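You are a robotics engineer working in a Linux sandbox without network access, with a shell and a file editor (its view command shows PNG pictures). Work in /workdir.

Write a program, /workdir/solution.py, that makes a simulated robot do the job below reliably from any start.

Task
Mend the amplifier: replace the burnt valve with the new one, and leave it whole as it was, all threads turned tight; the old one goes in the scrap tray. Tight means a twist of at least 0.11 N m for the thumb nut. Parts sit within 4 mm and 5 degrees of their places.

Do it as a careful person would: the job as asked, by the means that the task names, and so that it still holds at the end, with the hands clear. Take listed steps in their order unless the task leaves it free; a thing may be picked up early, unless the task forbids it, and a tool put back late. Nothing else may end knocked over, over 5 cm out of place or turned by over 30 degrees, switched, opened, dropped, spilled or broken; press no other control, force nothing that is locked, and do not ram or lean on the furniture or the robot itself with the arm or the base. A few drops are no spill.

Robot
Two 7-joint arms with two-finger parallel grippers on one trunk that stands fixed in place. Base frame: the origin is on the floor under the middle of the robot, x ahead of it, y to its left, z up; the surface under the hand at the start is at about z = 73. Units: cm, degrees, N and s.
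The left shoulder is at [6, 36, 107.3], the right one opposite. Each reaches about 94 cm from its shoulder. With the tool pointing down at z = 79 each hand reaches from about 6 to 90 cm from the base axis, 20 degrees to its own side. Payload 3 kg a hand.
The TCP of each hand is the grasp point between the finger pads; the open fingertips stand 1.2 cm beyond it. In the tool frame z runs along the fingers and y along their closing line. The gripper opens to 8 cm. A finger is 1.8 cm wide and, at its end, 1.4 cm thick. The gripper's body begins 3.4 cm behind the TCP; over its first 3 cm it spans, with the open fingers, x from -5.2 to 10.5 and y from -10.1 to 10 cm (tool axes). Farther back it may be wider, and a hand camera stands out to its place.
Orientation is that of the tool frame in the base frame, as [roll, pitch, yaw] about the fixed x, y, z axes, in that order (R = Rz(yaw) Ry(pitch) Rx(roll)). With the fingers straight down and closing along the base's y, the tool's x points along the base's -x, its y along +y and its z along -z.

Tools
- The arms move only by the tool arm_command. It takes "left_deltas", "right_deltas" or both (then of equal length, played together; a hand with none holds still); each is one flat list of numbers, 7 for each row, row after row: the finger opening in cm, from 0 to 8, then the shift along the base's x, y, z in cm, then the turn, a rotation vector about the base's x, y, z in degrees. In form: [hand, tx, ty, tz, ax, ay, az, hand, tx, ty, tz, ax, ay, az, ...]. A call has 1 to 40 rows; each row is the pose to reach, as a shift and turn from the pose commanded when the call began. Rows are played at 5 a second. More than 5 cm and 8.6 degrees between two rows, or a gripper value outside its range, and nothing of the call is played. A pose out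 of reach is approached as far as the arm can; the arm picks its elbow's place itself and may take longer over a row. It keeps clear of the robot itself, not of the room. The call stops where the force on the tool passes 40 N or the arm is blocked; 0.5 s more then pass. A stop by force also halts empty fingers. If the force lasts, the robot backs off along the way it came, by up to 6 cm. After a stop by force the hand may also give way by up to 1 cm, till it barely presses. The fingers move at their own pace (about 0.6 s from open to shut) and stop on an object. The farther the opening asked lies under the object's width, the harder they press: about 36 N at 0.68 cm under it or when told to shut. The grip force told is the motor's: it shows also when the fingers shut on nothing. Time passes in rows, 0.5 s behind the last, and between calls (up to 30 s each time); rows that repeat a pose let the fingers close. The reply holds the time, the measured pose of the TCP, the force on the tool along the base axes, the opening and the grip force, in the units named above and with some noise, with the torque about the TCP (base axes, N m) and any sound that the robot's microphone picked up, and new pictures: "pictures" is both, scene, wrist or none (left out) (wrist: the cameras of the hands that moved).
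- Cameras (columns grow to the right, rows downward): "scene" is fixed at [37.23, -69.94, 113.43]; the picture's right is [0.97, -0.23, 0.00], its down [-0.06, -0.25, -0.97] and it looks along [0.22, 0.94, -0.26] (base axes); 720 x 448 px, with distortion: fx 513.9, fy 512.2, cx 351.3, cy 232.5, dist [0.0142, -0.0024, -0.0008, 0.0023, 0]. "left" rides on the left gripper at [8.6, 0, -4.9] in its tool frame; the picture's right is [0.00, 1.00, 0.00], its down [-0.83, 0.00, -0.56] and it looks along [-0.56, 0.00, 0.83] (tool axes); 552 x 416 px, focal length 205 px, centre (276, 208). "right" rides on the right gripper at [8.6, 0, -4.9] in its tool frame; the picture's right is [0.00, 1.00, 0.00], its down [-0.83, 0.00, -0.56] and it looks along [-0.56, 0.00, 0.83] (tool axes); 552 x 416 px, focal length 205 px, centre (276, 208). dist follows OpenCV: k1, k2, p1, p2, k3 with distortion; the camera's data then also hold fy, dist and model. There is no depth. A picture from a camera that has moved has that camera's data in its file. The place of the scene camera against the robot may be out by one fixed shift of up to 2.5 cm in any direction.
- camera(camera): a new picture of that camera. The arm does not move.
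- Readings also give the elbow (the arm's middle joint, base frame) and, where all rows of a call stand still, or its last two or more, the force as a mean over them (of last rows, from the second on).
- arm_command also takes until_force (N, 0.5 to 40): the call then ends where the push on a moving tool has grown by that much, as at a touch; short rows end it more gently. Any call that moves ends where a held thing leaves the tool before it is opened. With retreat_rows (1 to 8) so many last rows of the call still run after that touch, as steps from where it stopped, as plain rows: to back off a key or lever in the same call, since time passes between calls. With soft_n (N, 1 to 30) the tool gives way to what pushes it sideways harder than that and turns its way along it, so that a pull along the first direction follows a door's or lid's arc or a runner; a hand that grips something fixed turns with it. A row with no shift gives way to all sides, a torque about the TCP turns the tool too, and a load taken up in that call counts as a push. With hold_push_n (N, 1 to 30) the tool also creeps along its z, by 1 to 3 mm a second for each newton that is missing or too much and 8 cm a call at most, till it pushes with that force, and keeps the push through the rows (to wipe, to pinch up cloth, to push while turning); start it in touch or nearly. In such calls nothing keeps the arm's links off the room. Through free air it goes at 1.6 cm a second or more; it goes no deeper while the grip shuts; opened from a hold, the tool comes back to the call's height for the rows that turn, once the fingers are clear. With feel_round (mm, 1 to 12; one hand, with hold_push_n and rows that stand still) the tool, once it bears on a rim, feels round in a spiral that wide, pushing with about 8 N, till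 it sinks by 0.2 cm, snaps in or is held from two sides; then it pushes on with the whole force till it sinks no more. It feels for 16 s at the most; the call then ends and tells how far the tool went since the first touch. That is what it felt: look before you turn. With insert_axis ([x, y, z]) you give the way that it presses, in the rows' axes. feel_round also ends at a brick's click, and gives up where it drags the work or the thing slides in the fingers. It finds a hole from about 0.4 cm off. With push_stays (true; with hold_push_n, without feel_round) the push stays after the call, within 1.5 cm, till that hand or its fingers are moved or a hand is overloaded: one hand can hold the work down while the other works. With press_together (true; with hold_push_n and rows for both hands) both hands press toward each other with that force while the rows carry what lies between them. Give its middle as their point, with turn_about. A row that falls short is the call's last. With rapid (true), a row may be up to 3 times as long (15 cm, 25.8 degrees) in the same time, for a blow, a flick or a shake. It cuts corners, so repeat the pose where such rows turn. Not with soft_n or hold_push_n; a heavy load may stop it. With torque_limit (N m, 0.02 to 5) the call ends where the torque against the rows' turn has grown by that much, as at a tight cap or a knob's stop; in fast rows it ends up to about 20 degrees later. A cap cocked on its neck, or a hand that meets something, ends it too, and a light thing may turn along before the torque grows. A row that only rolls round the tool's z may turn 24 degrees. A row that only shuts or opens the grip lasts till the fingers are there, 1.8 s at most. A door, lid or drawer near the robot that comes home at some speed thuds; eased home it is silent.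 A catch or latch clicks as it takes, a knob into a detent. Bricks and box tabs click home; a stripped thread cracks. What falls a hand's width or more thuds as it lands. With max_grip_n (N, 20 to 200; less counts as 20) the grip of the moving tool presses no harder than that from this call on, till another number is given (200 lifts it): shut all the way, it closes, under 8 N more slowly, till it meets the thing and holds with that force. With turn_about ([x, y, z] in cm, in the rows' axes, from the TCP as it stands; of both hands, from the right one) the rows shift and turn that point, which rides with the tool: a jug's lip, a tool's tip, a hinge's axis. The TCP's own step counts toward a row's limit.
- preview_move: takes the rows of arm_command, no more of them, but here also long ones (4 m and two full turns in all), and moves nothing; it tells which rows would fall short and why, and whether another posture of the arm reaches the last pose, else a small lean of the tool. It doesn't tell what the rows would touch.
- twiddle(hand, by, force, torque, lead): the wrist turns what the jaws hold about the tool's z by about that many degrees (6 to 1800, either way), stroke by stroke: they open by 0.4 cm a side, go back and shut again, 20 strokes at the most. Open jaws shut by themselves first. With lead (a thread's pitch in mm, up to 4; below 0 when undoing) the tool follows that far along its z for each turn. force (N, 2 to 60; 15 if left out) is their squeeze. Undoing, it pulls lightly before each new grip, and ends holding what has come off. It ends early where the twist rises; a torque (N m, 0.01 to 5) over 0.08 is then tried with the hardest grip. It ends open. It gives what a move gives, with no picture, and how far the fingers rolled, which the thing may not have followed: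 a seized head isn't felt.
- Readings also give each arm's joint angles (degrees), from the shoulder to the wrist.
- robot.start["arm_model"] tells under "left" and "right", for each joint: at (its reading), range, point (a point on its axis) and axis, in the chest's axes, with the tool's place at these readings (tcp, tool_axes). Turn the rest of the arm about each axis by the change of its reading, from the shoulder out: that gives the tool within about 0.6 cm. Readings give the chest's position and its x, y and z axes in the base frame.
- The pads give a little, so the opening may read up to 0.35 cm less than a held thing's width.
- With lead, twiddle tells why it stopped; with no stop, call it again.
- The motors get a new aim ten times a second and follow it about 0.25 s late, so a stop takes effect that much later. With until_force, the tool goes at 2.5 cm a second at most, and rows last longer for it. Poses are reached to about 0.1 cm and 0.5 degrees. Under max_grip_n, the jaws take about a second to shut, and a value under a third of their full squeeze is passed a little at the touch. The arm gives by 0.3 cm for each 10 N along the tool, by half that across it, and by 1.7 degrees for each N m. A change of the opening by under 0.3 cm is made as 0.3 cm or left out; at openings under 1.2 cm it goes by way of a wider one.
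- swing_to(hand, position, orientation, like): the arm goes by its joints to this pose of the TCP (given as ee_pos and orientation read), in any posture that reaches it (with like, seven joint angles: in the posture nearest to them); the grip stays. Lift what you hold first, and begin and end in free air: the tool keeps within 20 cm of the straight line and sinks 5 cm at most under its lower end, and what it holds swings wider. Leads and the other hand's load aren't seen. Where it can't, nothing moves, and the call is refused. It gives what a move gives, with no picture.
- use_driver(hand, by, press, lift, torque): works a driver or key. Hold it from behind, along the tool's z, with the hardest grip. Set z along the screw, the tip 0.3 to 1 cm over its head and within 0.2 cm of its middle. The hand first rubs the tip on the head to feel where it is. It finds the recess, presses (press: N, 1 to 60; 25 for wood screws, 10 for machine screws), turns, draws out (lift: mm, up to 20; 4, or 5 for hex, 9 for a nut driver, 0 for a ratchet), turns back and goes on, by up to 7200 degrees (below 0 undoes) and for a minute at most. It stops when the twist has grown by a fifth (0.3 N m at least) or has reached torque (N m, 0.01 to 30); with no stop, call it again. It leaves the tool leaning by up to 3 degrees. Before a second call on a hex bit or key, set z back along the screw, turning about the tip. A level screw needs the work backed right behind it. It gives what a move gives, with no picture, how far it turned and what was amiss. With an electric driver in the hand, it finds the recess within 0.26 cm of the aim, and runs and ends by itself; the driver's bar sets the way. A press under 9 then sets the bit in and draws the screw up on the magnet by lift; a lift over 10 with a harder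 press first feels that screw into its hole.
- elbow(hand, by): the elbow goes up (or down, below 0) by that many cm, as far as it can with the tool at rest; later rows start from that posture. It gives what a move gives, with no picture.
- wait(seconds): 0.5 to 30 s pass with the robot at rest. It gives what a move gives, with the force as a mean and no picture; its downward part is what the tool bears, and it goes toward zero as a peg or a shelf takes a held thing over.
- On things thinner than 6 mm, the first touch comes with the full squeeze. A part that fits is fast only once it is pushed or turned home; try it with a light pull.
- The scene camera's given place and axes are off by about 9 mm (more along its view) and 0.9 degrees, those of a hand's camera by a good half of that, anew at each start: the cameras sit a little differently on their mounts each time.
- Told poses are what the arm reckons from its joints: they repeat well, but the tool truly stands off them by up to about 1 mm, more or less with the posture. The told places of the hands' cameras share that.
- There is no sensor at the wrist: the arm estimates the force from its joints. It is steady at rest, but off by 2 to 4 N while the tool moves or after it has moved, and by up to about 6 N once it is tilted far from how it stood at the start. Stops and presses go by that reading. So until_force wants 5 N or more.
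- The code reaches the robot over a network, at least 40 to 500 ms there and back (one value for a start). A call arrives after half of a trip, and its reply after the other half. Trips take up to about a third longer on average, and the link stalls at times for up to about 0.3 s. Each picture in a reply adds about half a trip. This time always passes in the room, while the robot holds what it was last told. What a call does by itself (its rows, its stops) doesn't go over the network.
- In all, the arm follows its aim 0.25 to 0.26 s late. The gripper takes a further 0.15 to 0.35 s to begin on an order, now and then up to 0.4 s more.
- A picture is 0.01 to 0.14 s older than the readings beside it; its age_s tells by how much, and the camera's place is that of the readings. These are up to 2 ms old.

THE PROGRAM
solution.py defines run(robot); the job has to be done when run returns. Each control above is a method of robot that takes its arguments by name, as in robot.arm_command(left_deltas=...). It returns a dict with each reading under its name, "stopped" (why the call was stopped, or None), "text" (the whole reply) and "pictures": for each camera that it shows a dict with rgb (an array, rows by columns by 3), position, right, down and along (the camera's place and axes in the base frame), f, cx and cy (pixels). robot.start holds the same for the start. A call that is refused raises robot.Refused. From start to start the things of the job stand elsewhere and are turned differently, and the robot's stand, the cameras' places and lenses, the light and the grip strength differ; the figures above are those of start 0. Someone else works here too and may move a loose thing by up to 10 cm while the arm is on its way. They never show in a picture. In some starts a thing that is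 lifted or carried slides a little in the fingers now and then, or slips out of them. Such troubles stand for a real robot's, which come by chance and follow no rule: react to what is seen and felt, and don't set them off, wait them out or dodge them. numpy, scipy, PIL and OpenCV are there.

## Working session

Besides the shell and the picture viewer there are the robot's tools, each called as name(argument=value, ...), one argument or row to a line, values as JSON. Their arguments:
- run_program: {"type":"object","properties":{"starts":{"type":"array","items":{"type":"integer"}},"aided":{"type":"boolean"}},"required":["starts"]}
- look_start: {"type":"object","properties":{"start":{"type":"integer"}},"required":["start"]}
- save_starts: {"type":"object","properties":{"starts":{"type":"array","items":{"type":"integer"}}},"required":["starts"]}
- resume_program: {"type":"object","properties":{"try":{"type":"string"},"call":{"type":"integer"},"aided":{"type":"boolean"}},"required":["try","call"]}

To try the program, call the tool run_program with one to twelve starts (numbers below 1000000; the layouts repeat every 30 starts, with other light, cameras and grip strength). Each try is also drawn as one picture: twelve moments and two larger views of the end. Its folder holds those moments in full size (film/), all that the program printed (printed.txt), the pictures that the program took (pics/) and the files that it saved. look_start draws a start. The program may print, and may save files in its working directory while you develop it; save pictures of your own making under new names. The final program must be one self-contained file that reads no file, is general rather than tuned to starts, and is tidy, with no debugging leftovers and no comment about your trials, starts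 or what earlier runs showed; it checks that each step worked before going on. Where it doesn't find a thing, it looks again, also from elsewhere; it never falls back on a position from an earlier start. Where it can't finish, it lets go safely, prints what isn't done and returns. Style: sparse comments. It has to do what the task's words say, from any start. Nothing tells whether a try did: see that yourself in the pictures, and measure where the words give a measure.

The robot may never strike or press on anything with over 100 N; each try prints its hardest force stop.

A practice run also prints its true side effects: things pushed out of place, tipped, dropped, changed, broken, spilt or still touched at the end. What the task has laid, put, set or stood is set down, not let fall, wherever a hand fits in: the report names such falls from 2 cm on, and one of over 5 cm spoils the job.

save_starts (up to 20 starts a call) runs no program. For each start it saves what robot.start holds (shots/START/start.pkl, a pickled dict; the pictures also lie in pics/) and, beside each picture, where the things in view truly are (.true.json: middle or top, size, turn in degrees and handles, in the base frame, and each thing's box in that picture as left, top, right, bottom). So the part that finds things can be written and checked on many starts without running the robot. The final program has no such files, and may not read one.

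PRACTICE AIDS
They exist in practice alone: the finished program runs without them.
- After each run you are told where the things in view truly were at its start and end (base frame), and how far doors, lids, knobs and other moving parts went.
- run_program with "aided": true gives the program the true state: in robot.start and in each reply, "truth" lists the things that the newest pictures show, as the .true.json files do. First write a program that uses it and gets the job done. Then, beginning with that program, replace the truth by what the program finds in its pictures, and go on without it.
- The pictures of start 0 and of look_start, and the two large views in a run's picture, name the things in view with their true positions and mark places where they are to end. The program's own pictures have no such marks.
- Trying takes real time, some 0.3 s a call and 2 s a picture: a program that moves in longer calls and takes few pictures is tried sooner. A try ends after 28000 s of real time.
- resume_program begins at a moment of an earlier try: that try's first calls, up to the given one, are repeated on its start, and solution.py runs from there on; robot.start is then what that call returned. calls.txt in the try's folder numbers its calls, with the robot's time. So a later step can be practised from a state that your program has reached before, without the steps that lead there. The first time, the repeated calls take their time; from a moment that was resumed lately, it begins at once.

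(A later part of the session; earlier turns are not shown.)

```bash
cd /workdir && cat src/core.py src/room.py src/see.py
```

```text
"""Replace the amplifier's burnt valve: strip it, swap the valve, rebuild it. Lengths in cm, angles in degrees."""
from collections import namedtuple
from contextlib import suppress
from itertools import product
from operator import attrgetter

import cv2
import numpy as np
from numpy.linalg import inv, norm
from scipy.optimize import least_squares
from scipy.spatial.transform import Rotation

BENCH, CHASSIS, PLATE, ABOVE = 73.0, 79.3, 88.9, 96.0
X, Y, UP = np.eye(3)


class Setback(Exception):
    """A step went wrong and may be tried again."""


# Geometry

def spin(axis, degrees):
    return Rotation.from_rotvec(np.radians(degrees) * np.asarray(axis, float)).as_matrix()


def upright(yaw):
    """Fingers down; at yaw 0 they close along y and the camera is on the robot's side."""
    return spin(UP, yaw) @ np.diag([-1.0, 1.0, -1.0])


def heading(v):
    return float(np.degrees(np.arctan2(v[1], v[0])))


def wrap(angle, period=360):
    return (angle + period / 2) % period - period / 2


def level(point, z):
    return np.array([point[0], point[1], z], float)


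def apart(a, b):
    return float(np.hypot(a[0] - b[0], a[1] - b[1]))


def frame(pos, rot=np.eye(3)):
    pose = np.eye(4)
    pose[:3, :3], pose[:3, 3] = rot, pos
    return pose


def split(pose):
    return pose[:3, 3], pose[:3, :3]


def carry(pose, points):
    return points @ pose[:3, :3].T + pose[:3, 3]


def differ(a, b, cm, degrees):
    shift, turn = split(inv(a) @ b)
    return norm(shift) > cm or Rotation.from_matrix(turn).magnitude() > np.radians(degrees)


def grid(xs, ys, zs):
    return np.stack(np.meshgrid(xs, ys, zs, indexing="ij"), -1).reshape(-1, 3).astype(float)


def circle(radius, *heights, n=24):
    a = np.linspace(0, 2 * np.pi, n, endpoint=False)
    return np.vstack([np.column_stack([radius * np.cos(a), radius * np.sin(a), np.full(n, z)]) for z in heights])


def corners(hx, hy, *heights):
    return grid((-hx, hx), (-hy, hy), heights)


def border(hx, hy, z):
    along = np.linspace(-0.8, 0.8, 4)
    return np.vstack([grid(hx * along, (-hy, hy), [z]), grid((-hx, hx), hy * along, [z])])


def box_edges(half, centre):
    """Points along the edges of a box, and the normals of the two faces that meet at each."""
    rows = [(centre + half * (s * one + t * two + k * along), s * one, t * two)
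            for along, one, two in ((X, Y, UP), (Y, UP, X), (UP, X, Y)) for s, t in product((1, -1), repeat=2)
            for k in np.linspace(-0.85, 0.85, int(half @ along / 2) + 1)]
    return np.array(rows).transpose(1, 0, 2)


def slab(xs, ys, z):
    return grid(*(np.linspace(lo, hi, int((hi - lo) / 0.7) + 2) for lo, hi in (xs, ys)), [z])


def around(centres, *points):
    return (centres[:, None] + np.vstack(points)).reshape(-1, 3)


class Place:
    """A position and yaw on the bench."""

    def __init__(self, xy, yaw=0.0):
        self.xy, self.yaw = np.array(xy[:2], float), float(yaw)

    @classmethod
    def of(cls, pose):
        return cls(pose[:2, 3], heading(pose[:, 0]))

    def pose(self, z=0.0):
        return frame(level(self.xy, z), spin(UP, self.yaw))

    def at(self, dx=0.0, dy=0.0, z=0.0):
        return carry(self.pose(), np.array([dx, dy, z]))

    def local(self, points):
        return carry(inv(self.pose()), points)


# Room for the hand

HAND = np.vstack([slab((-3.1, 3.1), (-10.2, 10.2), -3.4), slab((-3.1, 3.1), (-10.2, 10.2), -9.0),
                  slab((-5.2, -3.1), (-2, 2), -4.5), slab((3.1, 11), (-1.6, 1.6), -4.2),
                  *(slab((-5.5, 5.5), (-5.5, 5.5), z)[::3] for z in (-12, -18, -24))])


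def hand(opening):
    finger = np.vstack([slab((-0.9, 0.9), (opening / 2, opening / 2 + thick), z)
                        for z, thick in ((1.2, 1.4), (-0.8, 1.5), (-1.8, 2.0), (-2.8, 2.5))])
    return np.vstack([HAND, finger, finger * [1, -1, 1]])


def clearance(obstacles, points):
    if points[:, 2].min() < BENCH:
        return -1.0
    return min((obstacle.distance(points).min() for obstacle in obstacles), default=np.inf)


class Block:
    """An upright box that stands on the bench."""

    def __init__(self, place, xs, ys, top):
        self.place, self.top = place, top
        self.mid, self.half = np.mean([xs, ys], 1), np.ptp([xs, ys], axis=1) / 2

    def distance(self, points):
        p = self.place.local(points)
        out = np.column_stack([np.abs(p[:, :2] - self.mid) - self.half, p[:, 2] - self.top])
        return norm(np.maximum(out, 0), axis=1) + np.minimum(out.max(1), 0)


class Clutter:
    """All that no view shows as bare bench: surely in the way up to LOW, and perhaps up to TOP."""
    CELL, CELLS, LOW, TOP, MARGIN = 0.15, 400, BENCH + 1.9, BENCH + 3.3, 0.0

    def __init__(self, views, but=None, where=None):
        span = self.CELL * (np.arange(self.CELLS) - self.CELLS / 2)
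        cells = level(np.mean([view.origin for view in views], 0), BENCH) + grid(span, span, [0])
        free = np.any([view.shows("bench", cells) > 0.5 for view in views], 0)
        if but is not None:
            free |= np.all([view.covers(but, cells) for view in views], 0)
        if where:
            free |= ~where(cells)
        free = cv2.morphologyEx(np.uint8(free).reshape(self.CELLS, -1), cv2.MORPH_CLOSE, np.ones((3, 3), np.uint8))
        self.corner = cells[0, :2]
        outside, inside = (cv2.distanceTransform(mask, cv2.DIST_L2, 5) for mask in (free, 1 - free))
        self.room = (outside - 0.5 * inside) * self.CELL

    def distance(self, points):
        i, j = np.clip(((points[:, :2] - self.corner) / self.CELL).round().astype(int), 0, self.CELLS - 1).T
        gap = np.hypot(self.room[i, j].clip(0), (points[:, 2] - self.TOP).clip(0))
        return np.where(points[:, 2] > self.LOW, gap.clip(0.2), self.room[i, j] - self.MARGIN)


class TallClutter(Clutter):
    LOW, TOP, MARGIN = 95.0, 95.0, 0.6


# Pictures

def ramp(value, low, high):
    return np.clip((value - low) / (high - low), 0, 1)


def camera_axes(picture):
    return np.array([picture[name] for name in ("right", "down", "along")], float)


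def balanced(rgb):
    """The picture with the camera's colour cast taken out, judged by the green of the bench."""
    for least, most, spread in ((0.09, 0.35, 0.42), (0.1, 0.45, 0.25)):
        red, green, blue = cv2.split(np.log(rgb + 1))
        tint = green - (red + blue) / 2
        bench = (tint > least) & (tint < most) & (np.abs(red - blue + 0.11) < spread)
        if bench.mean() > 0.05:
            rgb = rgb * np.float32([104, 132, 116]) / np.median(rgb[bench], 0)
    return rgb


class View:
    """A hand camera's picture, sorted into colour classes."""

    def __init__(self, picture, tcp, mount):
        self.picture, self.tcp = picture, tcp
        self.remount(mount)
        self.rgb = rgb = balanced(cv2.GaussianBlur(picture["rgb"].astype(np.float32), (0, 0), 0.6))
        hue, sat, val = cv2.split(cv2.cvtColor(rgb, cv2.COLOR_RGB2HSV))

        def hues(low, high, soft):
            return ramp(np.abs(wrap(hue - (low + high) / 2)), (high - low) / 2 + soft, (high - low) / 2)

        warm, chroma = (rgb[..., 0] + 4) / (rgb[..., 1] + 4), sat * val
        grey = ramp(rgb[..., 1] - rgb[..., 0], 0.13 * val + 3, 0.07 * val + 2) * ramp(sat, 0.4, 0.25)
        glare = hues(25, 60, 8) * ramp(sat, 0.08, 0.16) * ramp(np.maximum(val, picture["rgb"].max(2)), 190, 220)
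        self.classes = {
            "bench": (hues(115 - 33 * ramp(val, 100, 70), 170, 12) * ramp(sat, 0.09, 0.14)
                      * ramp(chroma, 8, 14) * ramp(chroma, 56, 46)),
            "brass": np.maximum(glare, hues(40, 60, 5) * ramp(sat, 0.28, 0.42) * ramp(val, 45, 100)),
            "olive": np.maximum(glare, hues(37, 68, 8) * ramp(sat, 0.2, 0.55) * ramp(val, 20, 50)),
            "orange": hues(18, 34, 5) * ramp(sat, 0.55, 0.65) * ramp(val, 60, 90),
            "red": hues(-8, 12, 6) * ramp(sat, 0.45, 0.6) * ramp(val, 50, 80),
            "blue": hues(200, 230, 10) * ramp(sat, 0.25, 0.35),
            "brown": ramp(warm, 0.95, 1.08) * ramp(val, 130, 95) * ramp(chroma, 55, 40),
            "dark": ramp(val, 115, 85) * np.maximum(grey, ramp(val, 45, 30)),
            "grey": grey * ramp(val, 45, 70),
            "light": grey * ramp(val, 90, 130),
        }
        self.classes["other"] = 1 - self.classes["bench"]
        ridges = cv2.morphologyEx(val, cv2.MORPH_TOPHAT, np.ones((17, 17)))
        self.classes["thin"] = self.classes["grey"] * ramp(ridges, 15, 50)
        self.classes["black"] = np.maximum(self.classes["dark"], self.classes["brown"])
        self.limits = np.array(rgb.shape[1::-1]) - 1

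    def remount(self, mount):
        """Place the camera by its mounting: its lever from the TCP and the error of its axes."""
        axes = camera_axes(self.picture)
        self.origin = self.tcp + mount[:3] @ axes
        self.axes = Rotation.from_rotvec(mount[3:], degrees=True).as_matrix() @ axes

    def project(self, points):
        q = (points - self.origin) @ self.axes.T
        centre = self.picture["cx"] - 0.5, self.picture["cy"] - 0.5
        return q[..., :2] / np.maximum(q[..., 2:], 0.5) * self.picture["f"] + centre

    def inside(self, pixels, margin=2):
        return ((pixels >= margin) & (pixels <= self.limits - margin)).all(-1)

    def cut_off(self, points):
        """Disregard the picture from these points down."""
        self.limits[1] = self.project(points)[:, 1].min()
        return self

    def in_line(self, centres, points, radius):
        """Which of the centres lie in a line of sight with one of the points."""
        rays = (centres - self.origin) / norm(centres - self.origin, axis=1, keepdims=True)
        misses = [norm(np.cross(rays, point - self.origin), axis=1) for point in points]
        return np.min(misses + [np.full(len(rays), np.inf)], 0) < radius

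    def covers(self, body, points):
        """Which of the points lie within the body's outline."""
        mask, hull = np.zeros(self.rgb.shape[:2]), np.int32(cv2.convexHull(np.float32(self.project(body))).round())
        cv2.fillConvexPoly(mask, hull, 1)
        return self.sample(cv2.polylines(mask, [hull], True, 1, 5), self.project(points)) > 0.5

    def sample(self, image, pixels):
        flat = pixels.reshape(-1, 2).astype(np.float32)
        rows = np.resize(flat, (len(flat) // 1024 + 1, 1024, 2))
        out = cv2.remap(np.float32(image), rows, None, cv2.INTER_LINEAR)
        return out.reshape(-1, *image.shape[2:])[:len(flat)].reshape(pixels.shape[:-1] + image.shape[2:])

    def shows(self, name, points):
        return self.sample(self.classes[name], self.project(points))


def likeness(view, marks, centres, yaw):
    """How well the marks (class, weight, points) of a thing match the view, at most 1, for each centre."""
    total = sum(weight * view.shows(name, centres[:, None] + points @ spin(UP, yaw).T).mean(1)
                for name, weight, points in marks)
    return total / sum(weight for _, weight, _ in marks if weight > 0)


def search(view, marks, centre, radius, step, yaws, allowed=None):
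    """The best matching place around a centre, and its likeness."""
    centre, turn = np.array(centre, float), abs(yaws[1] - yaws[0]) if len(yaws) > 1 else 0
    for _ in range(3):
        spread = step * np.arange(-np.ceil(radius / step), np.ceil(radius / step) + 1)
        centres = centre + grid(spread, spread, [0])
        if allowed:
            centres, allowed = centres[allowed(centres)], None
            if not len(centres):
                return Place(centre), 0.0
        scores = np.array([likeness(view, marks, centres, yaw) for yaw in yaws])
        i, j = np.unravel_index(scores.argmax(), scores.shape)
        centre, yaw = centres[j], yaws[i]
        radius, step, turn = step, step / 2.5, turn / 2.5
        yaws = yaw + turn * np.arange(-2, 3) if turn else [yaw]
    return Place(centre, yaw), float(scores.max())


def outline(view, pieces):
    """Samples along the pieces' outlines: the piece, two point numbers and a share between them."""
    samples, first = [], 0
    for k, piece in enumerate(pieces):
        pixels = view.project(piece)
        hull = cv2.convexHull(np.float32(pixels), returnPoints=False)[:, 0]
        for a, b in zip(hull, np.roll(hull, -1)):
            n = int(min(norm(pixels[b] - pixels[a]), 400) / 4) + 1
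            samples += [(k, first + a, first + b, (j + 0.5) / n) for j in range(n)]
        first += len(piece)
    samples = np.array(samples)
    return (*samples[:, :3].astype(int).T, samples[:, 3:])


def colour_edges(view, pixels, colours):
    """Where along each row of pixels its colour class ends, and how clearly."""
    profile = np.zeros(pixels.shape[:2])
    for colour in set(colours) - {""}:
        profile[colours == colour] = view.sample(view.classes[colour], pixels[colours == colour])
    inner = np.cumsum(profile - 0.5, 1)
    best = inner.argmax(1)
    peak = inner.max(1)
    return best, ramp(np.minimum(peak, peak - inner[:, -1]), 1, 5)


def sharp_edges(view, pixels):
    """Where along each row of pixels the picture changes most, and how clearly."""
    profile = view.sample(view.rgb, pixels)
    change = norm(profile[:, :-12] - profile[:, 12:], axis=2)
    best = change.argmax(1)
    return best + 6, ramp(change.max(1), 6, 25) * (best > 0) * (best < change.shape[1] - 1)


def fit(view, shape, start, leeway, colours=(), sharp=True):
    """Adjust the numbers of shape(numbers) till its outlines lie on edges; also gives the share that does."""
    numbers = start = np.array(start, float)
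    scale = view.picture["f"] / norm(np.vstack(shape(start)).mean(0) - view.origin)
    stages = [(2 + cm * scale, True) for cm in (0.8, 0.6, 0.4) if colours] + [(2.75, False), (2.25, False)] * sharp
    for reach, by_colour in stages:
        piece, a, b, share = outline(view, shape(numbers))
        pixels = view.project(np.vstack(shape(numbers)))
        side = pixels[b] - pixels[a]
        spots = pixels[a] + share * side
        normals = side[:, ::-1] * [1, -1] / (norm(side, axis=1, keepdims=True) + 1e-9)
        offsets = np.arange(-reach, reach + 0.01, 0.125)
        across = spots[:, None] + offsets[:, None] * normals[:, None]
        best, clear = colour_edges(view, across, np.array(colours)[piece]) if by_colour else sharp_edges(view, across)
        seen = view.inside(spots, reach)
        edges, weight = spots + offsets[best, None] * normals, clear * seen

        def misses(trial):
            pixels = view.project(np.vstack(shape(trial)))
            off = ((pixels[a] + share * (pixels[b] - pixels[a]) - edges) * normals).sum(1)
            return np.concatenate([weight * off, 0.3 * (trial - start) / leeway])

        loss = "soft_l1" if by_colour else "cauchy"
        solved = least_squares(misses, numbers, loss=loss, f_scale=reach / 5, x_scale=leeway)
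        numbers = solved.x
    return numbers, float((weight * (np.abs(solved.fun[:len(a)]) < 0.4 * reach)).sum() / max(seen.sum(), 8))


class Patch:
    """The part of a view that shows a small brass thing, to be compared with drawings of it."""
    SIZE = 48

    def __init__(self, view, centre):
        pixels = view.project(centre + np.vstack([circle(1.45, 0), circle(1.0, -1, 1)]))
        self.view, self.corner, self.scale = view, pixels.min(0), self.SIZE / np.ptp(pixels, axis=0)
        pixels = self.corner + grid(range(self.SIZE), range(self.SIZE), [0])[:, 1::-1] / self.scale
        metal, light = view.sample(view.classes["olive"], pixels), np.log(view.sample(view.rgb.max(2), pixels) + 8)
        light = np.clip(light - np.median(light[metal >= min(0.5, metal.max())]), -1.2, 0.5)
        body = cv2.morphologyEx(metal.reshape(self.SIZE, -1), cv2.MORPH_CLOSE, np.ones((13, 13))).ravel()
        self.features = np.array([metal, 1.3 * light * np.minimum(body, view.sample(view.classes["other"], pixels))])
        self.features -= self.features.mean(1, keepdims=True)

    def agreement(self, faces):
        """The share of the patch's variation that is explained by giving each visible face one colour."""
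        drawing = np.zeros((self.SIZE, self.SIZE), np.uint8)
        for k in np.argsort([0.001 * k - norm(face.mean(0) - self.view.origin) for k, face in enumerate(faces)]):
            hull = cv2.convexHull(np.float32((self.view.project(faces[k]) - self.corner) * self.scale))
            cv2.fillConvexPoly(drawing, np.int32(16 * hull), int(k) + 1, shift=4)
        sums = np.array([np.bincount(drawing.ravel(), feature) for feature in self.features])
        return (sums ** 2 / np.maximum(np.bincount(drawing.ravel()), 1)).sum() / ((self.features ** 2).sum() + 1e-9)
```

```bash
cd /workdir && cat src/things.py
```

```text
# The things of the job

STUDS = corners(2.8, 8.8, 0)
SOCKETS = (-4.6, 1.2)
CHASSIS_MARKS = [("blue", 0.5, grid((-4, -1, 2, 5), (-11.6, 11.6), [CHASSIS])),
                 ("bench", -0.6, grid((-5, 0, 5), (-11, 0, 11), [CHASSIS]))]
CAGED_AMP = CHASSIS_MARKS + [("dark", 0.7, grid((-3, -2, 2, 3), (-6, -3, 0, 3, 6), [PLATE]))]
WHOLE_AMP = CAGED_AMP + [("brass", 1, around(STUDS, circle(0.5, 90.2, n=5)))]
OPEN_AMP = CHASSIS_MARKS + [("blue", 0.5, grid((-4.8, -3.8), np.linspace(-11, 11, 8), [CHASSIS])),
                            ("blue", -0.5, grid((-4, -1, 2, 5), (-13.6, 13.6), [CHASSIS])),
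                            ("blue", -0.3, grid([-6.8], np.linspace(-11, 11, 8), [CHASSIS]))]
VALVE_CAP = np.vstack([circle(radius, 0) for radius in (0.3, 0.6, 0.9)])
VALVE_FOOT = grid([-1.2], (-0.7, 0, 0.7), (80.6, 81.3, 82))
LYING = spin(Y, 90)

SHARE = attrgetter("share")
Grasp = namedtuple("Grasp", "pose opening width cost handy turn askew", defaults=(0.0, False, np.eye(3), 0.0))


def stud_marks(nuts, caged):
    """The marks of the four studs, each with its nut or bare."""
    inner, outer = [], []
    for nut in nuts:
        stud = level(nut.seat, 0)
        if nut.fitted:
            inner.append(stud + circle(0.8, 89.5, 90.2, n=12))
            outer.append(stud + circle(1.25, 89.5, 90.2, n=12))
        else:
            inner.append(stud + circle(0.18, 88.9, 89.35, 89.8, n=8))
            outer.append(stud + np.vstack([circle(0.42, 89.4, 89.9, n=8), circle(0.15, 90.15, n=8)]))
        if not caged:
            inner.append(stud + circle(0.3, 83, 85, 87, 88.4, n=8))
            outer.append(stud + circle(0.65, 83, 85, 87, 88.4, n=8))
    return [("olive", 1, np.vstack(inner)), ("olive", -0.5, np.vstack(outer))]


def tray_walls(place):
    return ([Block(place, (-6.25, 6.25), (side * 3.95, side * 4.25), 76.2) for side in (1, -1)]
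            + [Block(place, (side * 5.95, side * 6.25), (-4.25, 4.25), 76.2) for side in (1, -1)])


def nut_pixel(view, top):
    """Where the view shows the middle of a nut's top that is expected near this point, or None."""
    if not view.inside(view.project(top), 15):
        return None
    place, alike = search(view, NUT.marks, top - 0.425 * UP, 2.4, 0.2, [0])
    found, share = fit(view, lambda n: [level(n, top[2]) + circle(n[2], 0)], [*place.xy, 1], np.array([0.5, 0.5, 0.1]))
    return view.project(level(found, top[2])) if alike > 0.5 and share > 0.75 else None


class Look(namedtuple("Look", "height marks pieces grasps colours tilt period step sharp least slack",
                      defaults=(None, (), np.eye(3), 180, 0.8, True, (0.6, 0.4), None))):
    """How a thing looks in one way of resting, with its origin `height` above the support."""

    def pose(self, place, floor):
        return place.pose(floor + self.height) @ frame(0, self.tilt)

    def outlines(self, pose):
        return [carry(pose, piece) for piece in self.pieces]

    def refine(self, view, place, floor):
        numbers, share = fit(view, lambda n: self.outlines(self.pose(Place(n, n[2]), floor)), [*place.xy, place.yaw],
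                             np.array([0.5, 0.5, 4.0]), self.colours, self.sharp)
        return Sighting(self, Place(numbers, numbers[2] if self.period else 0), floor, share)

    def spot(self, view, centre, radius, floor=BENCH, allowed=None):
        """A sighting within a radius of a centre, or None."""
        centre, yaws, refused = level(centre, floor + self.height), np.arange(0, self.period or 1, 10.0), []

        def open_to(centres):
            ok = allowed(centres) if allowed else np.ones(len(centres), bool)
            for xy in refused:
                ok &= norm(centres[:, :2] - xy, axis=1) > 2
            return ok

        for _ in range(3):
            place, alike = search(view, self.marks, centre, radius, self.step, yaws, open_to)
            if alike < self.least[0]:
                break
            seen = self.refine(view, place, floor) if self.pieces else Sighting(self, place, floor, alike)
            if seen.share > self.least[1] and apart(seen.place.xy, place.xy) < 2:
                return seen
            refused.append(place.xy)
        return None

    def again(self, view, seen):
        here = seen.place.pose(seen.pos[2])
        marks = [(name, weight, points[view.inside(view.project(carry(here, points)))])
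                 for name, weight, points in self.marks]
        place, alike = search(view, [mark for mark in marks if len(mark[2])] or self.marks, seen.pos, 0.8, self.step,
                              seen.place.yaw + np.array([-5, 0, 5] if self.period else [0]))
        if alike < self.least[0]:
            return None
        fits = (self.refine(view, start, seen.floor) for start in (place, seen.place))
        good = (new for new in fits if new.share > 0.75 * self.least[1] and not differ(new.pose, seen.pose, 1.0, 15))
        return max(good, key=SHARE, default=None)

    def held(self, view, pose):
        """The pose of the thing near the one expected between the fingers, or None."""
        def shifted(n):
            return start @ frame(n[:3], Rotation.from_rotvec(n[3:], degrees=True).as_matrix())

        best, most = None, 0.45
        for dx, dz, tilt in sorted(product((0, -0.3, 0.3, -0.6, 0.6), (0, -0.3, -0.6, 0.3), (0, -12, 12)), key=norm):
            start = frame(dz * UP) @ pose @ frame(dx * X, spin(Y, tilt))
            numbers, share = fit(view, lambda n: self.outlines(shifted(n)), np.zeros(6),
                                 np.array([0.5, 0.1, 0.5, 1, 5, 1]), self.colours)
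            if share > most:
                best, most = shifted(numbers), share
            if most > 0.72:
                break
        return best


class CageLook(Look):
    def held(self, view, pose):
        """The held cage's pose, from where the foot of its handle stands out from the dark plate."""
        way = np.sign((view.origin - pose[:3, 3]) @ pose[:3, 0])
        xs = np.arange(6.5, 1.0, -0.02)
        line = view.sample(view.rgb.mean(2), view.project(carry(pose, grid(way * xs, (-0.15, 0, 0.15), [0]))))
        line = line.reshape(len(xs), -1).mean(1)
        rise = line[6:] - line[:-6]
        first = np.argmax(rise > 0.4 * rise.max())
        foot = xs[3 + first + rise[first:first + 8].argmax()]
        return pose @ frame(way * (foot - 3.95) * X) if rise.max() > 20 else None


class NutLook(Look):
    def again(self, view, seen):
        """A nut that glare, shade or a neighbour hides is taken to be there, unless bare bench shows in its place."""
        bare = view.shows("bench", carry(seen.pose, 0.6 * NUT_BODY)).mean() > 0.5
        return None if bare else self.pieces and super().again(view, seen) or seen


class Sighting(namedtuple("Sighting", "look place floor share")):
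    @property
    def pose(self):
        return self.look.pose(self.place, self.floor)

    @property
    def pos(self):
        return self.pose[:3, 3]

    def again(self, view):
        """The same thing as another view shows it, or None if it has gone from here."""
        return self.look.again(view, self)

    def hand_pose(self, grasp):
        return self.place.pose(self.floor) @ grasp.pose


def triangulate(views, rough):
    """A nut's sighting in the first view, moved along its line of sight if the other views show it there."""
    origin, floors = views[0].origin, np.append(np.arange(BENCH, PLATE + 1, 0.1), rough.floor)
    centres = origin + np.outer((floors + rough.look.height - origin[2]) / (rough.pos - origin)[2], rough.pos - origin)
    scores = np.mean([likeness(view, rough.look.marks, centres, 0) for view in views[1:]], 0)
    if scores[-1] > scores.max() - 0.25:
        return rough
    best = scores > scores.max() - 0.1
    floor = np.median(floors[best])
    floor = next((known for known in (BENCH, CHASSIS, PLATE) if abs(floor - known) < 0.7), floor)
    return Sighting(rough.look, Place(centres[np.abs(floors - floor).argmin()]), floor, scores.max())


def resting_nut(views, rough):
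    """The way of resting and the place that explain a nut's views best."""
    patches = [Patch(view, rough.pos) for view in views]

    def sighting(look, n):
        pose = look.pose(Place(n, n[2]), rough.floor)
        faces = [carry(pose, face) for face in NUT_FACES]
        return Sighting(look, Place(n, n[2]), rough.floor, np.mean([patch.agreement(faces) for patch in patches]))

    def climb(look, yaw):
        ways = np.diag([1, 1, 70.0])[:3 if look.period else 2]
        best = sighting(look, [*rough.place.xy, yaw])
        for step in np.repeat((0.2, 0.1, 0.05), 3):
            here = np.array([*best.place.xy, best.place.yaw])
            best = max(best, *(sighting(look, here + step * way) for way in (*ways, *-ways)), key=SHARE)
        return best

    return max((climb(look, yaw) for look in RESTING_NUTS for yaw in range(0, look.period or 1, 45)), key=SHARE)


def pinch(height, yaw, flip, lean):
    """The hand, leaning about its closing line, with a small thing at this height well between its pads."""
    inward = spin(Y, lean) @ [-0.7, 0, 0.7] if lean else UP
    corner = spin(Y, lean) @ [0.9 * bool(lean), 0, -1.2]
    pos = height * UP - inward * (height - 0.12) / inward[2] - corner
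    return frame(0, spin(UP, yaw)) @ frame(pos, spin(Y, lean) @ upright(flip))


def rescue_grasps(height):
    """Pinches from any side that get a nut out of a corner or from far away."""
    return [Grasp(pinch(height, yaw, flip, lean), 3.0, 1.3, 0.7 + 0.004 * lean, askew=0.7)
            for yaw, flip, lean in product(range(0, 360, 30), (0, 180), (0, 25, 48)) if lean or not flip]


def nut_grasps():
    from_above = [Grasp(frame(1.42 * UP, upright(yaw)), 3.0, 1.88, handy=True) for yaw in range(0, 360, 15)]
    return from_above + rescue_grasps(0.875)


def tipping_grasps(height, turn, yaws=(0,)):
    """Leaning pinches from which the wrist turns a nut's top upward."""
    return [Grasp(pinch(height, yaw, flip, share * turn), 3.0, 1.88, turn=spin(spin(UP, yaw) @ Y, -turn))
            for yaw, (flip, share) in product(yaws, ((0, 0.66), (180, 0.34)))] + rescue_grasps(height)


def bar_grasps(z, opening, width, offsets):
    return [Grasp(frame([dx, 0, z], upright(flip)), opening, width, 0.3 * bool(dx or flip), not (dx or flip))
            for dx, flip in product(offsets, (0, 180))]


def valve_grasps():
    """The grasp by the base, then skewed, leaning and fingertip grasps for tight corners."""
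    grasps, skews, depths = [], sorted(range(-40, 41, 10), key=abs), ((0, 0), (-12, 0.7), (12, 0.7), (0, 1.58))
    for along, flip, skew, (roll, back) in product((-2.1, -1, 0, 1, 2, 3), (0, 180), skews, depths):
        handy = not grasps
        rot = spin(UP, skew) @ spin(X, roll) @ upright(flip)
        askew = (3.3 + 1.8 * abs(np.sin(np.radians(skew)))) / np.cos(np.radians(skew)) - 3.3
        cost = 0.3 * (not handy) + 0.004 * abs(skew) + 0.02 * abs(along) + 0.3 * back ** 2
        pose = frame([along, 0, 1.55] - back * rot[:, 2], rot)
        grasps.append(Grasp(pose, 4.3 + askew, 2.7 if back > 1 else 3.05, cost, handy, askew=askew))
    return grasps


NUT_BODY = np.vstack([circle(0.98, -0.425, 0.425), circle(0.58, -0.875)])
NUT_FACES = [circle(0.98, -0.425, 0.425), circle(0.55, -0.875, -0.425), circle(0.98, 0.425), circle(0.98, -0.425),
             circle(0.55, -0.875), circle(0.25, 0.425), circle(0.25, -0.875)]
NUT = NutLook(0.875, [("brass", 1, circle(0.62, 0.425, n=8)), ("brass", -0.6, circle(1.25, 0.425, n=12)),
                      ("brass", -0.15, circle(0, 0.425, n=1))],
              [NUT_BODY, circle(0.24, 0.425), circle(0.98, 0.425)], nut_grasps(),
              period=0, step=0.3, least=(0.4, 0.5), slack=(0.35, 7))
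ANY_NUT = NutLook(0.8, [("olive", 1, circle(0.55, 0, n=10)), ("olive", -0.7, circle(1.6, 0, n=12))], [],
                  period=0, step=0.3, least=(0.55, 0))
RESTING_NUTS = [NUT,
                ANY_NUT._replace(height=0.425, tilt=spin(Y, 180), grasps=tipping_grasps(0.425, 73, range(0, 360, 30))),
                ANY_NUT._replace(height=1.0, tilt=spin(Y, 53), period=360, grasps=tipping_grasps(1.0, 53)),
                ANY_NUT._replace(height=0.98, tilt=spin(Y, 90), period=360, grasps=tipping_grasps(0.98, 70))]

CAGE = CageLook(9.7, [("dark", 1, grid(np.linspace(-9.5, 9.5, 8), (-3.5, -1.8, 1.8, 3.5), [0])),
                      ("dark", -0.5, border(10.6, 4.6, 0)), ("light", 0.2, grid((-3, -1.5, 0, 1.5, 3), [0], [2.9]))],
                [corners(10, 4, 0)], bar_grasps(12.2, 4.0, 0.92, [0]), ("dark",), least=(0.55, 0.35), slack=(0.25, 1.5))
DAMPER = Look(1.5, [("red", 1, grid(np.linspace(-4.6, 4.6, 6), (-1.6, 0, 1.6), [0])),
                    ("red", -0.7, border(5.6, 2.6, 0))],
              [corners(5, 2, 0, -1.5)], bar_grasps(1.4, 5.5, 3.94, (0, -2, 2, -4, 4)), ("red",),
              least=(0.7, 0.5), slack=(0.2, 2))
TRAY = Look(3.2, [("orange", 1, np.vstack([border(5.8, 3.8, 0), border(5.2, 3.2, 0)])),
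                  ("orange", -0.5, border(6.9, 4.9, 0))],
            [np.vstack([corners(6.25, 3.6, 0, -3.1), corners(5.6, 4.25, 0, -3.1)])],
            colours=("orange",), least=(0.4, 0.45))

BESIDE_VALVE = np.vstack([grid((-2.5, -1, 0.5, 2, 3.5), (-2.3, 2.3), [0]), grid((-5.6, 5.6), (-1, 0, 1), [0])])
VALVE = Look(1.55, [("brown", 1, grid((-2.8, -2.1, -1.4), (-1, 0, 1), [0])),
                    ("grey", 1, grid((0.3, 1.2, 2.1, 3), (-0.7, 0, 0.7), [0])), ("bench", 0.7, BESIDE_VALVE)],
             [circle(1.53, -3.2, -1.0), np.vstack([circle(1.17, -1.0, 3.4), circle(0.6, 4.2)])], valve_grasps(),
             ("brown", "other"), LYING, 360, sharp=False, least=(0.7, 0.36))
BURNT = Look(1.55, [("black", 1, grid((-2.8, -1.6, -0.4, 0.8, 2), (-1, 0, 1), [0])),
                    ("light", 0.7, grid((3.5, 3.9), (-0.6, 0, 0.6), [0])), ("bench", 1, BESIDE_VALVE)],
             [np.vstack([circle(1.53, -3.2, -1.0), circle(1.42, 2.8)]),
              np.vstack([circle(1.42, 3.2), circle(1.0, 4.3)])],
             VALVE.grasps, ("black", "light"), LYING, 360, sharp=False, least=(0.76, 0.56))
STANDING_VALVE = Look(4.4, [], [], [Grasp(frame(6.65 * UP, upright(0)), 4.4, 2.9)])

CAGE_BODY = np.vstack([border(10, 4, -9.7), corners(10, 4, 0, -9.7), grid((-6, -2, 2, 6), [0], [-9.7])])
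DAMPER_BODY = np.vstack([border(5, 2, -1.5), corners(5, 2, 0, -1.5)])
VALVE_BODY = np.vstack([circle(1.55, -3.2, -1.0, n=12), circle(1.45, 1.2, 3.5, n=12), circle(0.9, -4.4, 4.4, n=6)])


CAGE_MIDDLE, BAR = -4.85 * UP, 2.5 * UP
EDGES, *FACES = box_edges(np.array([10, 4, 4.85]), CAGE_MIDDLE)
HANDLE = np.vstack([BAR + grid(np.linspace(-2.4, 2.4, 5), [0], [0]), grid((-3.3, 3.3), [0], (0.7, 1.6))])
FRAMEWORK = np.vstack([EDGES - 0.3 * sum(FACES), grid((-7, -2, 2, 7), (-2, 2), [0])])


def cage_likeness(view, positions, rots):
    """How well the view shows the cage's framework, outline and handle, for each of many poses."""
    def shows(name, points):
        return view.shows(name, positions[:, None] + points @ rots.transpose(0, 2, 1))

    eye = np.einsum("nji,nj->ni", rots, view.origin - positions)
    rim = np.not_equal(*(eye @ normals.T > (EDGES * normals).sum(1) for normals in FACES))
    beyond = (shows("dark", EDGES + 0.4 * sum(FACES)) * rim).sum(1) / np.maximum(rim.sum(1), 1)
    return 0.7 * shows("dark", FRAMEWORK).mean(1) + 0.3 * shows("thin", HANDLE).mean(1) - 0.5 * beyond


def cage_anyhow(views, centre, radius, yaw, n=40000):
    """A sighting of the cage in whatever attitude: the best of many guesses, each improved by trial."""
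    rng = np.random.default_rng()
    askew, brood = rng.random(n) < 0.5, 1
    angles = rng.choice((0, 90), n) + askew * rng.normal(0, 25, n), askew * rng.normal(0, 30, n), rng.uniform(0, 360, n)
    turns = Rotation.from_euler("xyz", np.column_stack(angles), degrees=True)
    positions = centre + rng.uniform(-radius, radius, (n, 3)) - turns.apply(CAGE_MIDDLE)
    positions[:, 2] = BENCH - (CAGE_BODY @ turns.as_matrix()[:, 2].T).min(0) + askew * rng.uniform(-5, 17, n).clip(0)
    for size in 2.5 * 0.8 ** np.arange(18):
        rots = turns.as_matrix()
        sunk = BENCH - 0.3 - positions[:, 2] - (CAGE_BODY @ rots[:, 2].T).min(0)
        scores = np.mean([cage_likeness(view, positions, rots) for view in views], 0) - sunk.clip(0)
        best = scores.reshape(-1, brood).argmax(1) + np.arange(0, len(scores), brood)
        best = best[np.argsort(-scores[best])[:int(100 * size) + 5]]
        pose, brood = frame(positions[best[0]], rots[best[0]]), 6000 // len(best)
        parents = np.repeat(best, brood)
        steps = np.tile(np.linspace(0, size, brood), len(best))[:, None] * rng.normal(size=(len(parents), 6))
        positions, turns = positions[parents] + steps[:, :3], Rotation.from_rotvec(0.12 * steps[:, 3:]) * turns[parents]
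    pose = pose @ frame(0, spin(UP, 180 * (abs(wrap(heading(pose[:, 0]) - yaw)) > 90)))
    place = Place.of(pose)
    level_ones = (Sighting(CAGE, place, floor, scores.max()) for floor in (BENCH, 79.2))
    return next((seen for seen in level_ones if not differ(seen.pose, pose, 0.5, 4)),
                Sighting(TumbledCage.at(inv(place.pose(BENCH)) @ pose), place, BENCH, scores.max()))


class TumbledCage(Look):
    @classmethod
    def at(cls, pose):
        """The cage in this pose above its place, with pinches all round the bar of its handle."""
        tilt, grasps = pose[:3, :3], []
        for (lean, opening), side, flip in product(((0, 4), (25, 4), (45, 2.6), (60, 2), (70, 1.9)), (1, -1), (0, 180)):
            hold = pose @ frame(BAR, spin(X, side * lean)) @ frame(0.004 * lean * UP, upright(flip))
            grasps.append(Grasp(hold, opening, 0.92, 0.01 * lean + 1 + hold[2, 2], turn=tilt.T))
        return cls(pose[2, 3], [], [], grasps, tilt=tilt, slack=(1, 5))

    def again(self, view, seen):
        return seen if view.shows("thin", carry(seen.pose, HANDLE)).mean() > 0.3 else None

    def held(self, view, pose):
        """The held cage's pose after it has swung about its bar."""
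        poses = np.array([pose @ frame(BAR, spin(X, swing)) @ frame(-BAR) for swing in range(-90, 91, 3)])
        return poses[cage_likeness(view, poses[:, :3, 3], poses[:, :3, :3]).argmax()]


class Part:
    """A movable thing: the arm that fits it, its seat on the amplifier (x, y, yaw, floor), and where it is."""

    def __init__(self, name, look, body, arm, seat=None, parking=None, yaws=(0, 45, -45, 90, -90, 135, -135, 180),
                 sure=0, lookout=97):
        self.name, self.look, self.body, self.arm = name, look, body, arm
        self.seat, self.parking, self.yaws, self.sure, self.lookout = seat, parking, yaws, sure, lookout
        self.fitted, self.yaw = seat is not None, seat[2] if seat else 0.0
        self.near, self.berth, self.tried, self.laid, self.astray = None, None, [], [], False

    def spot(self, view, centre, radius, floor=BENCH, allowed=None):
        seen = self.look.spot(view, centre, radius, floor, allowed)
        if seen and self.look.period == 180:
            seen.place.yaw = self.yaw + wrap(seen.place.yaw - self.yaw, 180)
        return seen

    def home(self):
        (x, y, yaw, floor), amp = self.seat, self.arm.amp
        return Sighting(self.look, Place(amp.at(x, y), amp.yaw + yaw), floor, 1)

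    def at_home(self, seen):
        return bool(seen) and not differ(seen.pose, self.home().pose, 0.35, 3.5)


class Load:
    """A part in the fingers: its pose in the tool's frame, and the attitude to lay it down in."""

    def __init__(self, part, look, grasp=None):
        self.part, self.look, self.grasp = part, look, grasp or look.grasps[0]
        self.pose = inv(self.grasp.pose) @ look.pose(Place([0, 0]), 0)
        self.attitude = self.grasp.turn @ look.tilt

    def hand_for(self, pose):
        return split(pose @ inv(self.pose))

    def laid_at(self, place):
        """The part's pose when it is laid on the bench at this place."""
        return place.pose(BENCH - (self.part.body @ self.attitude[2]).min()) @ frame(0, self.attitude)
```

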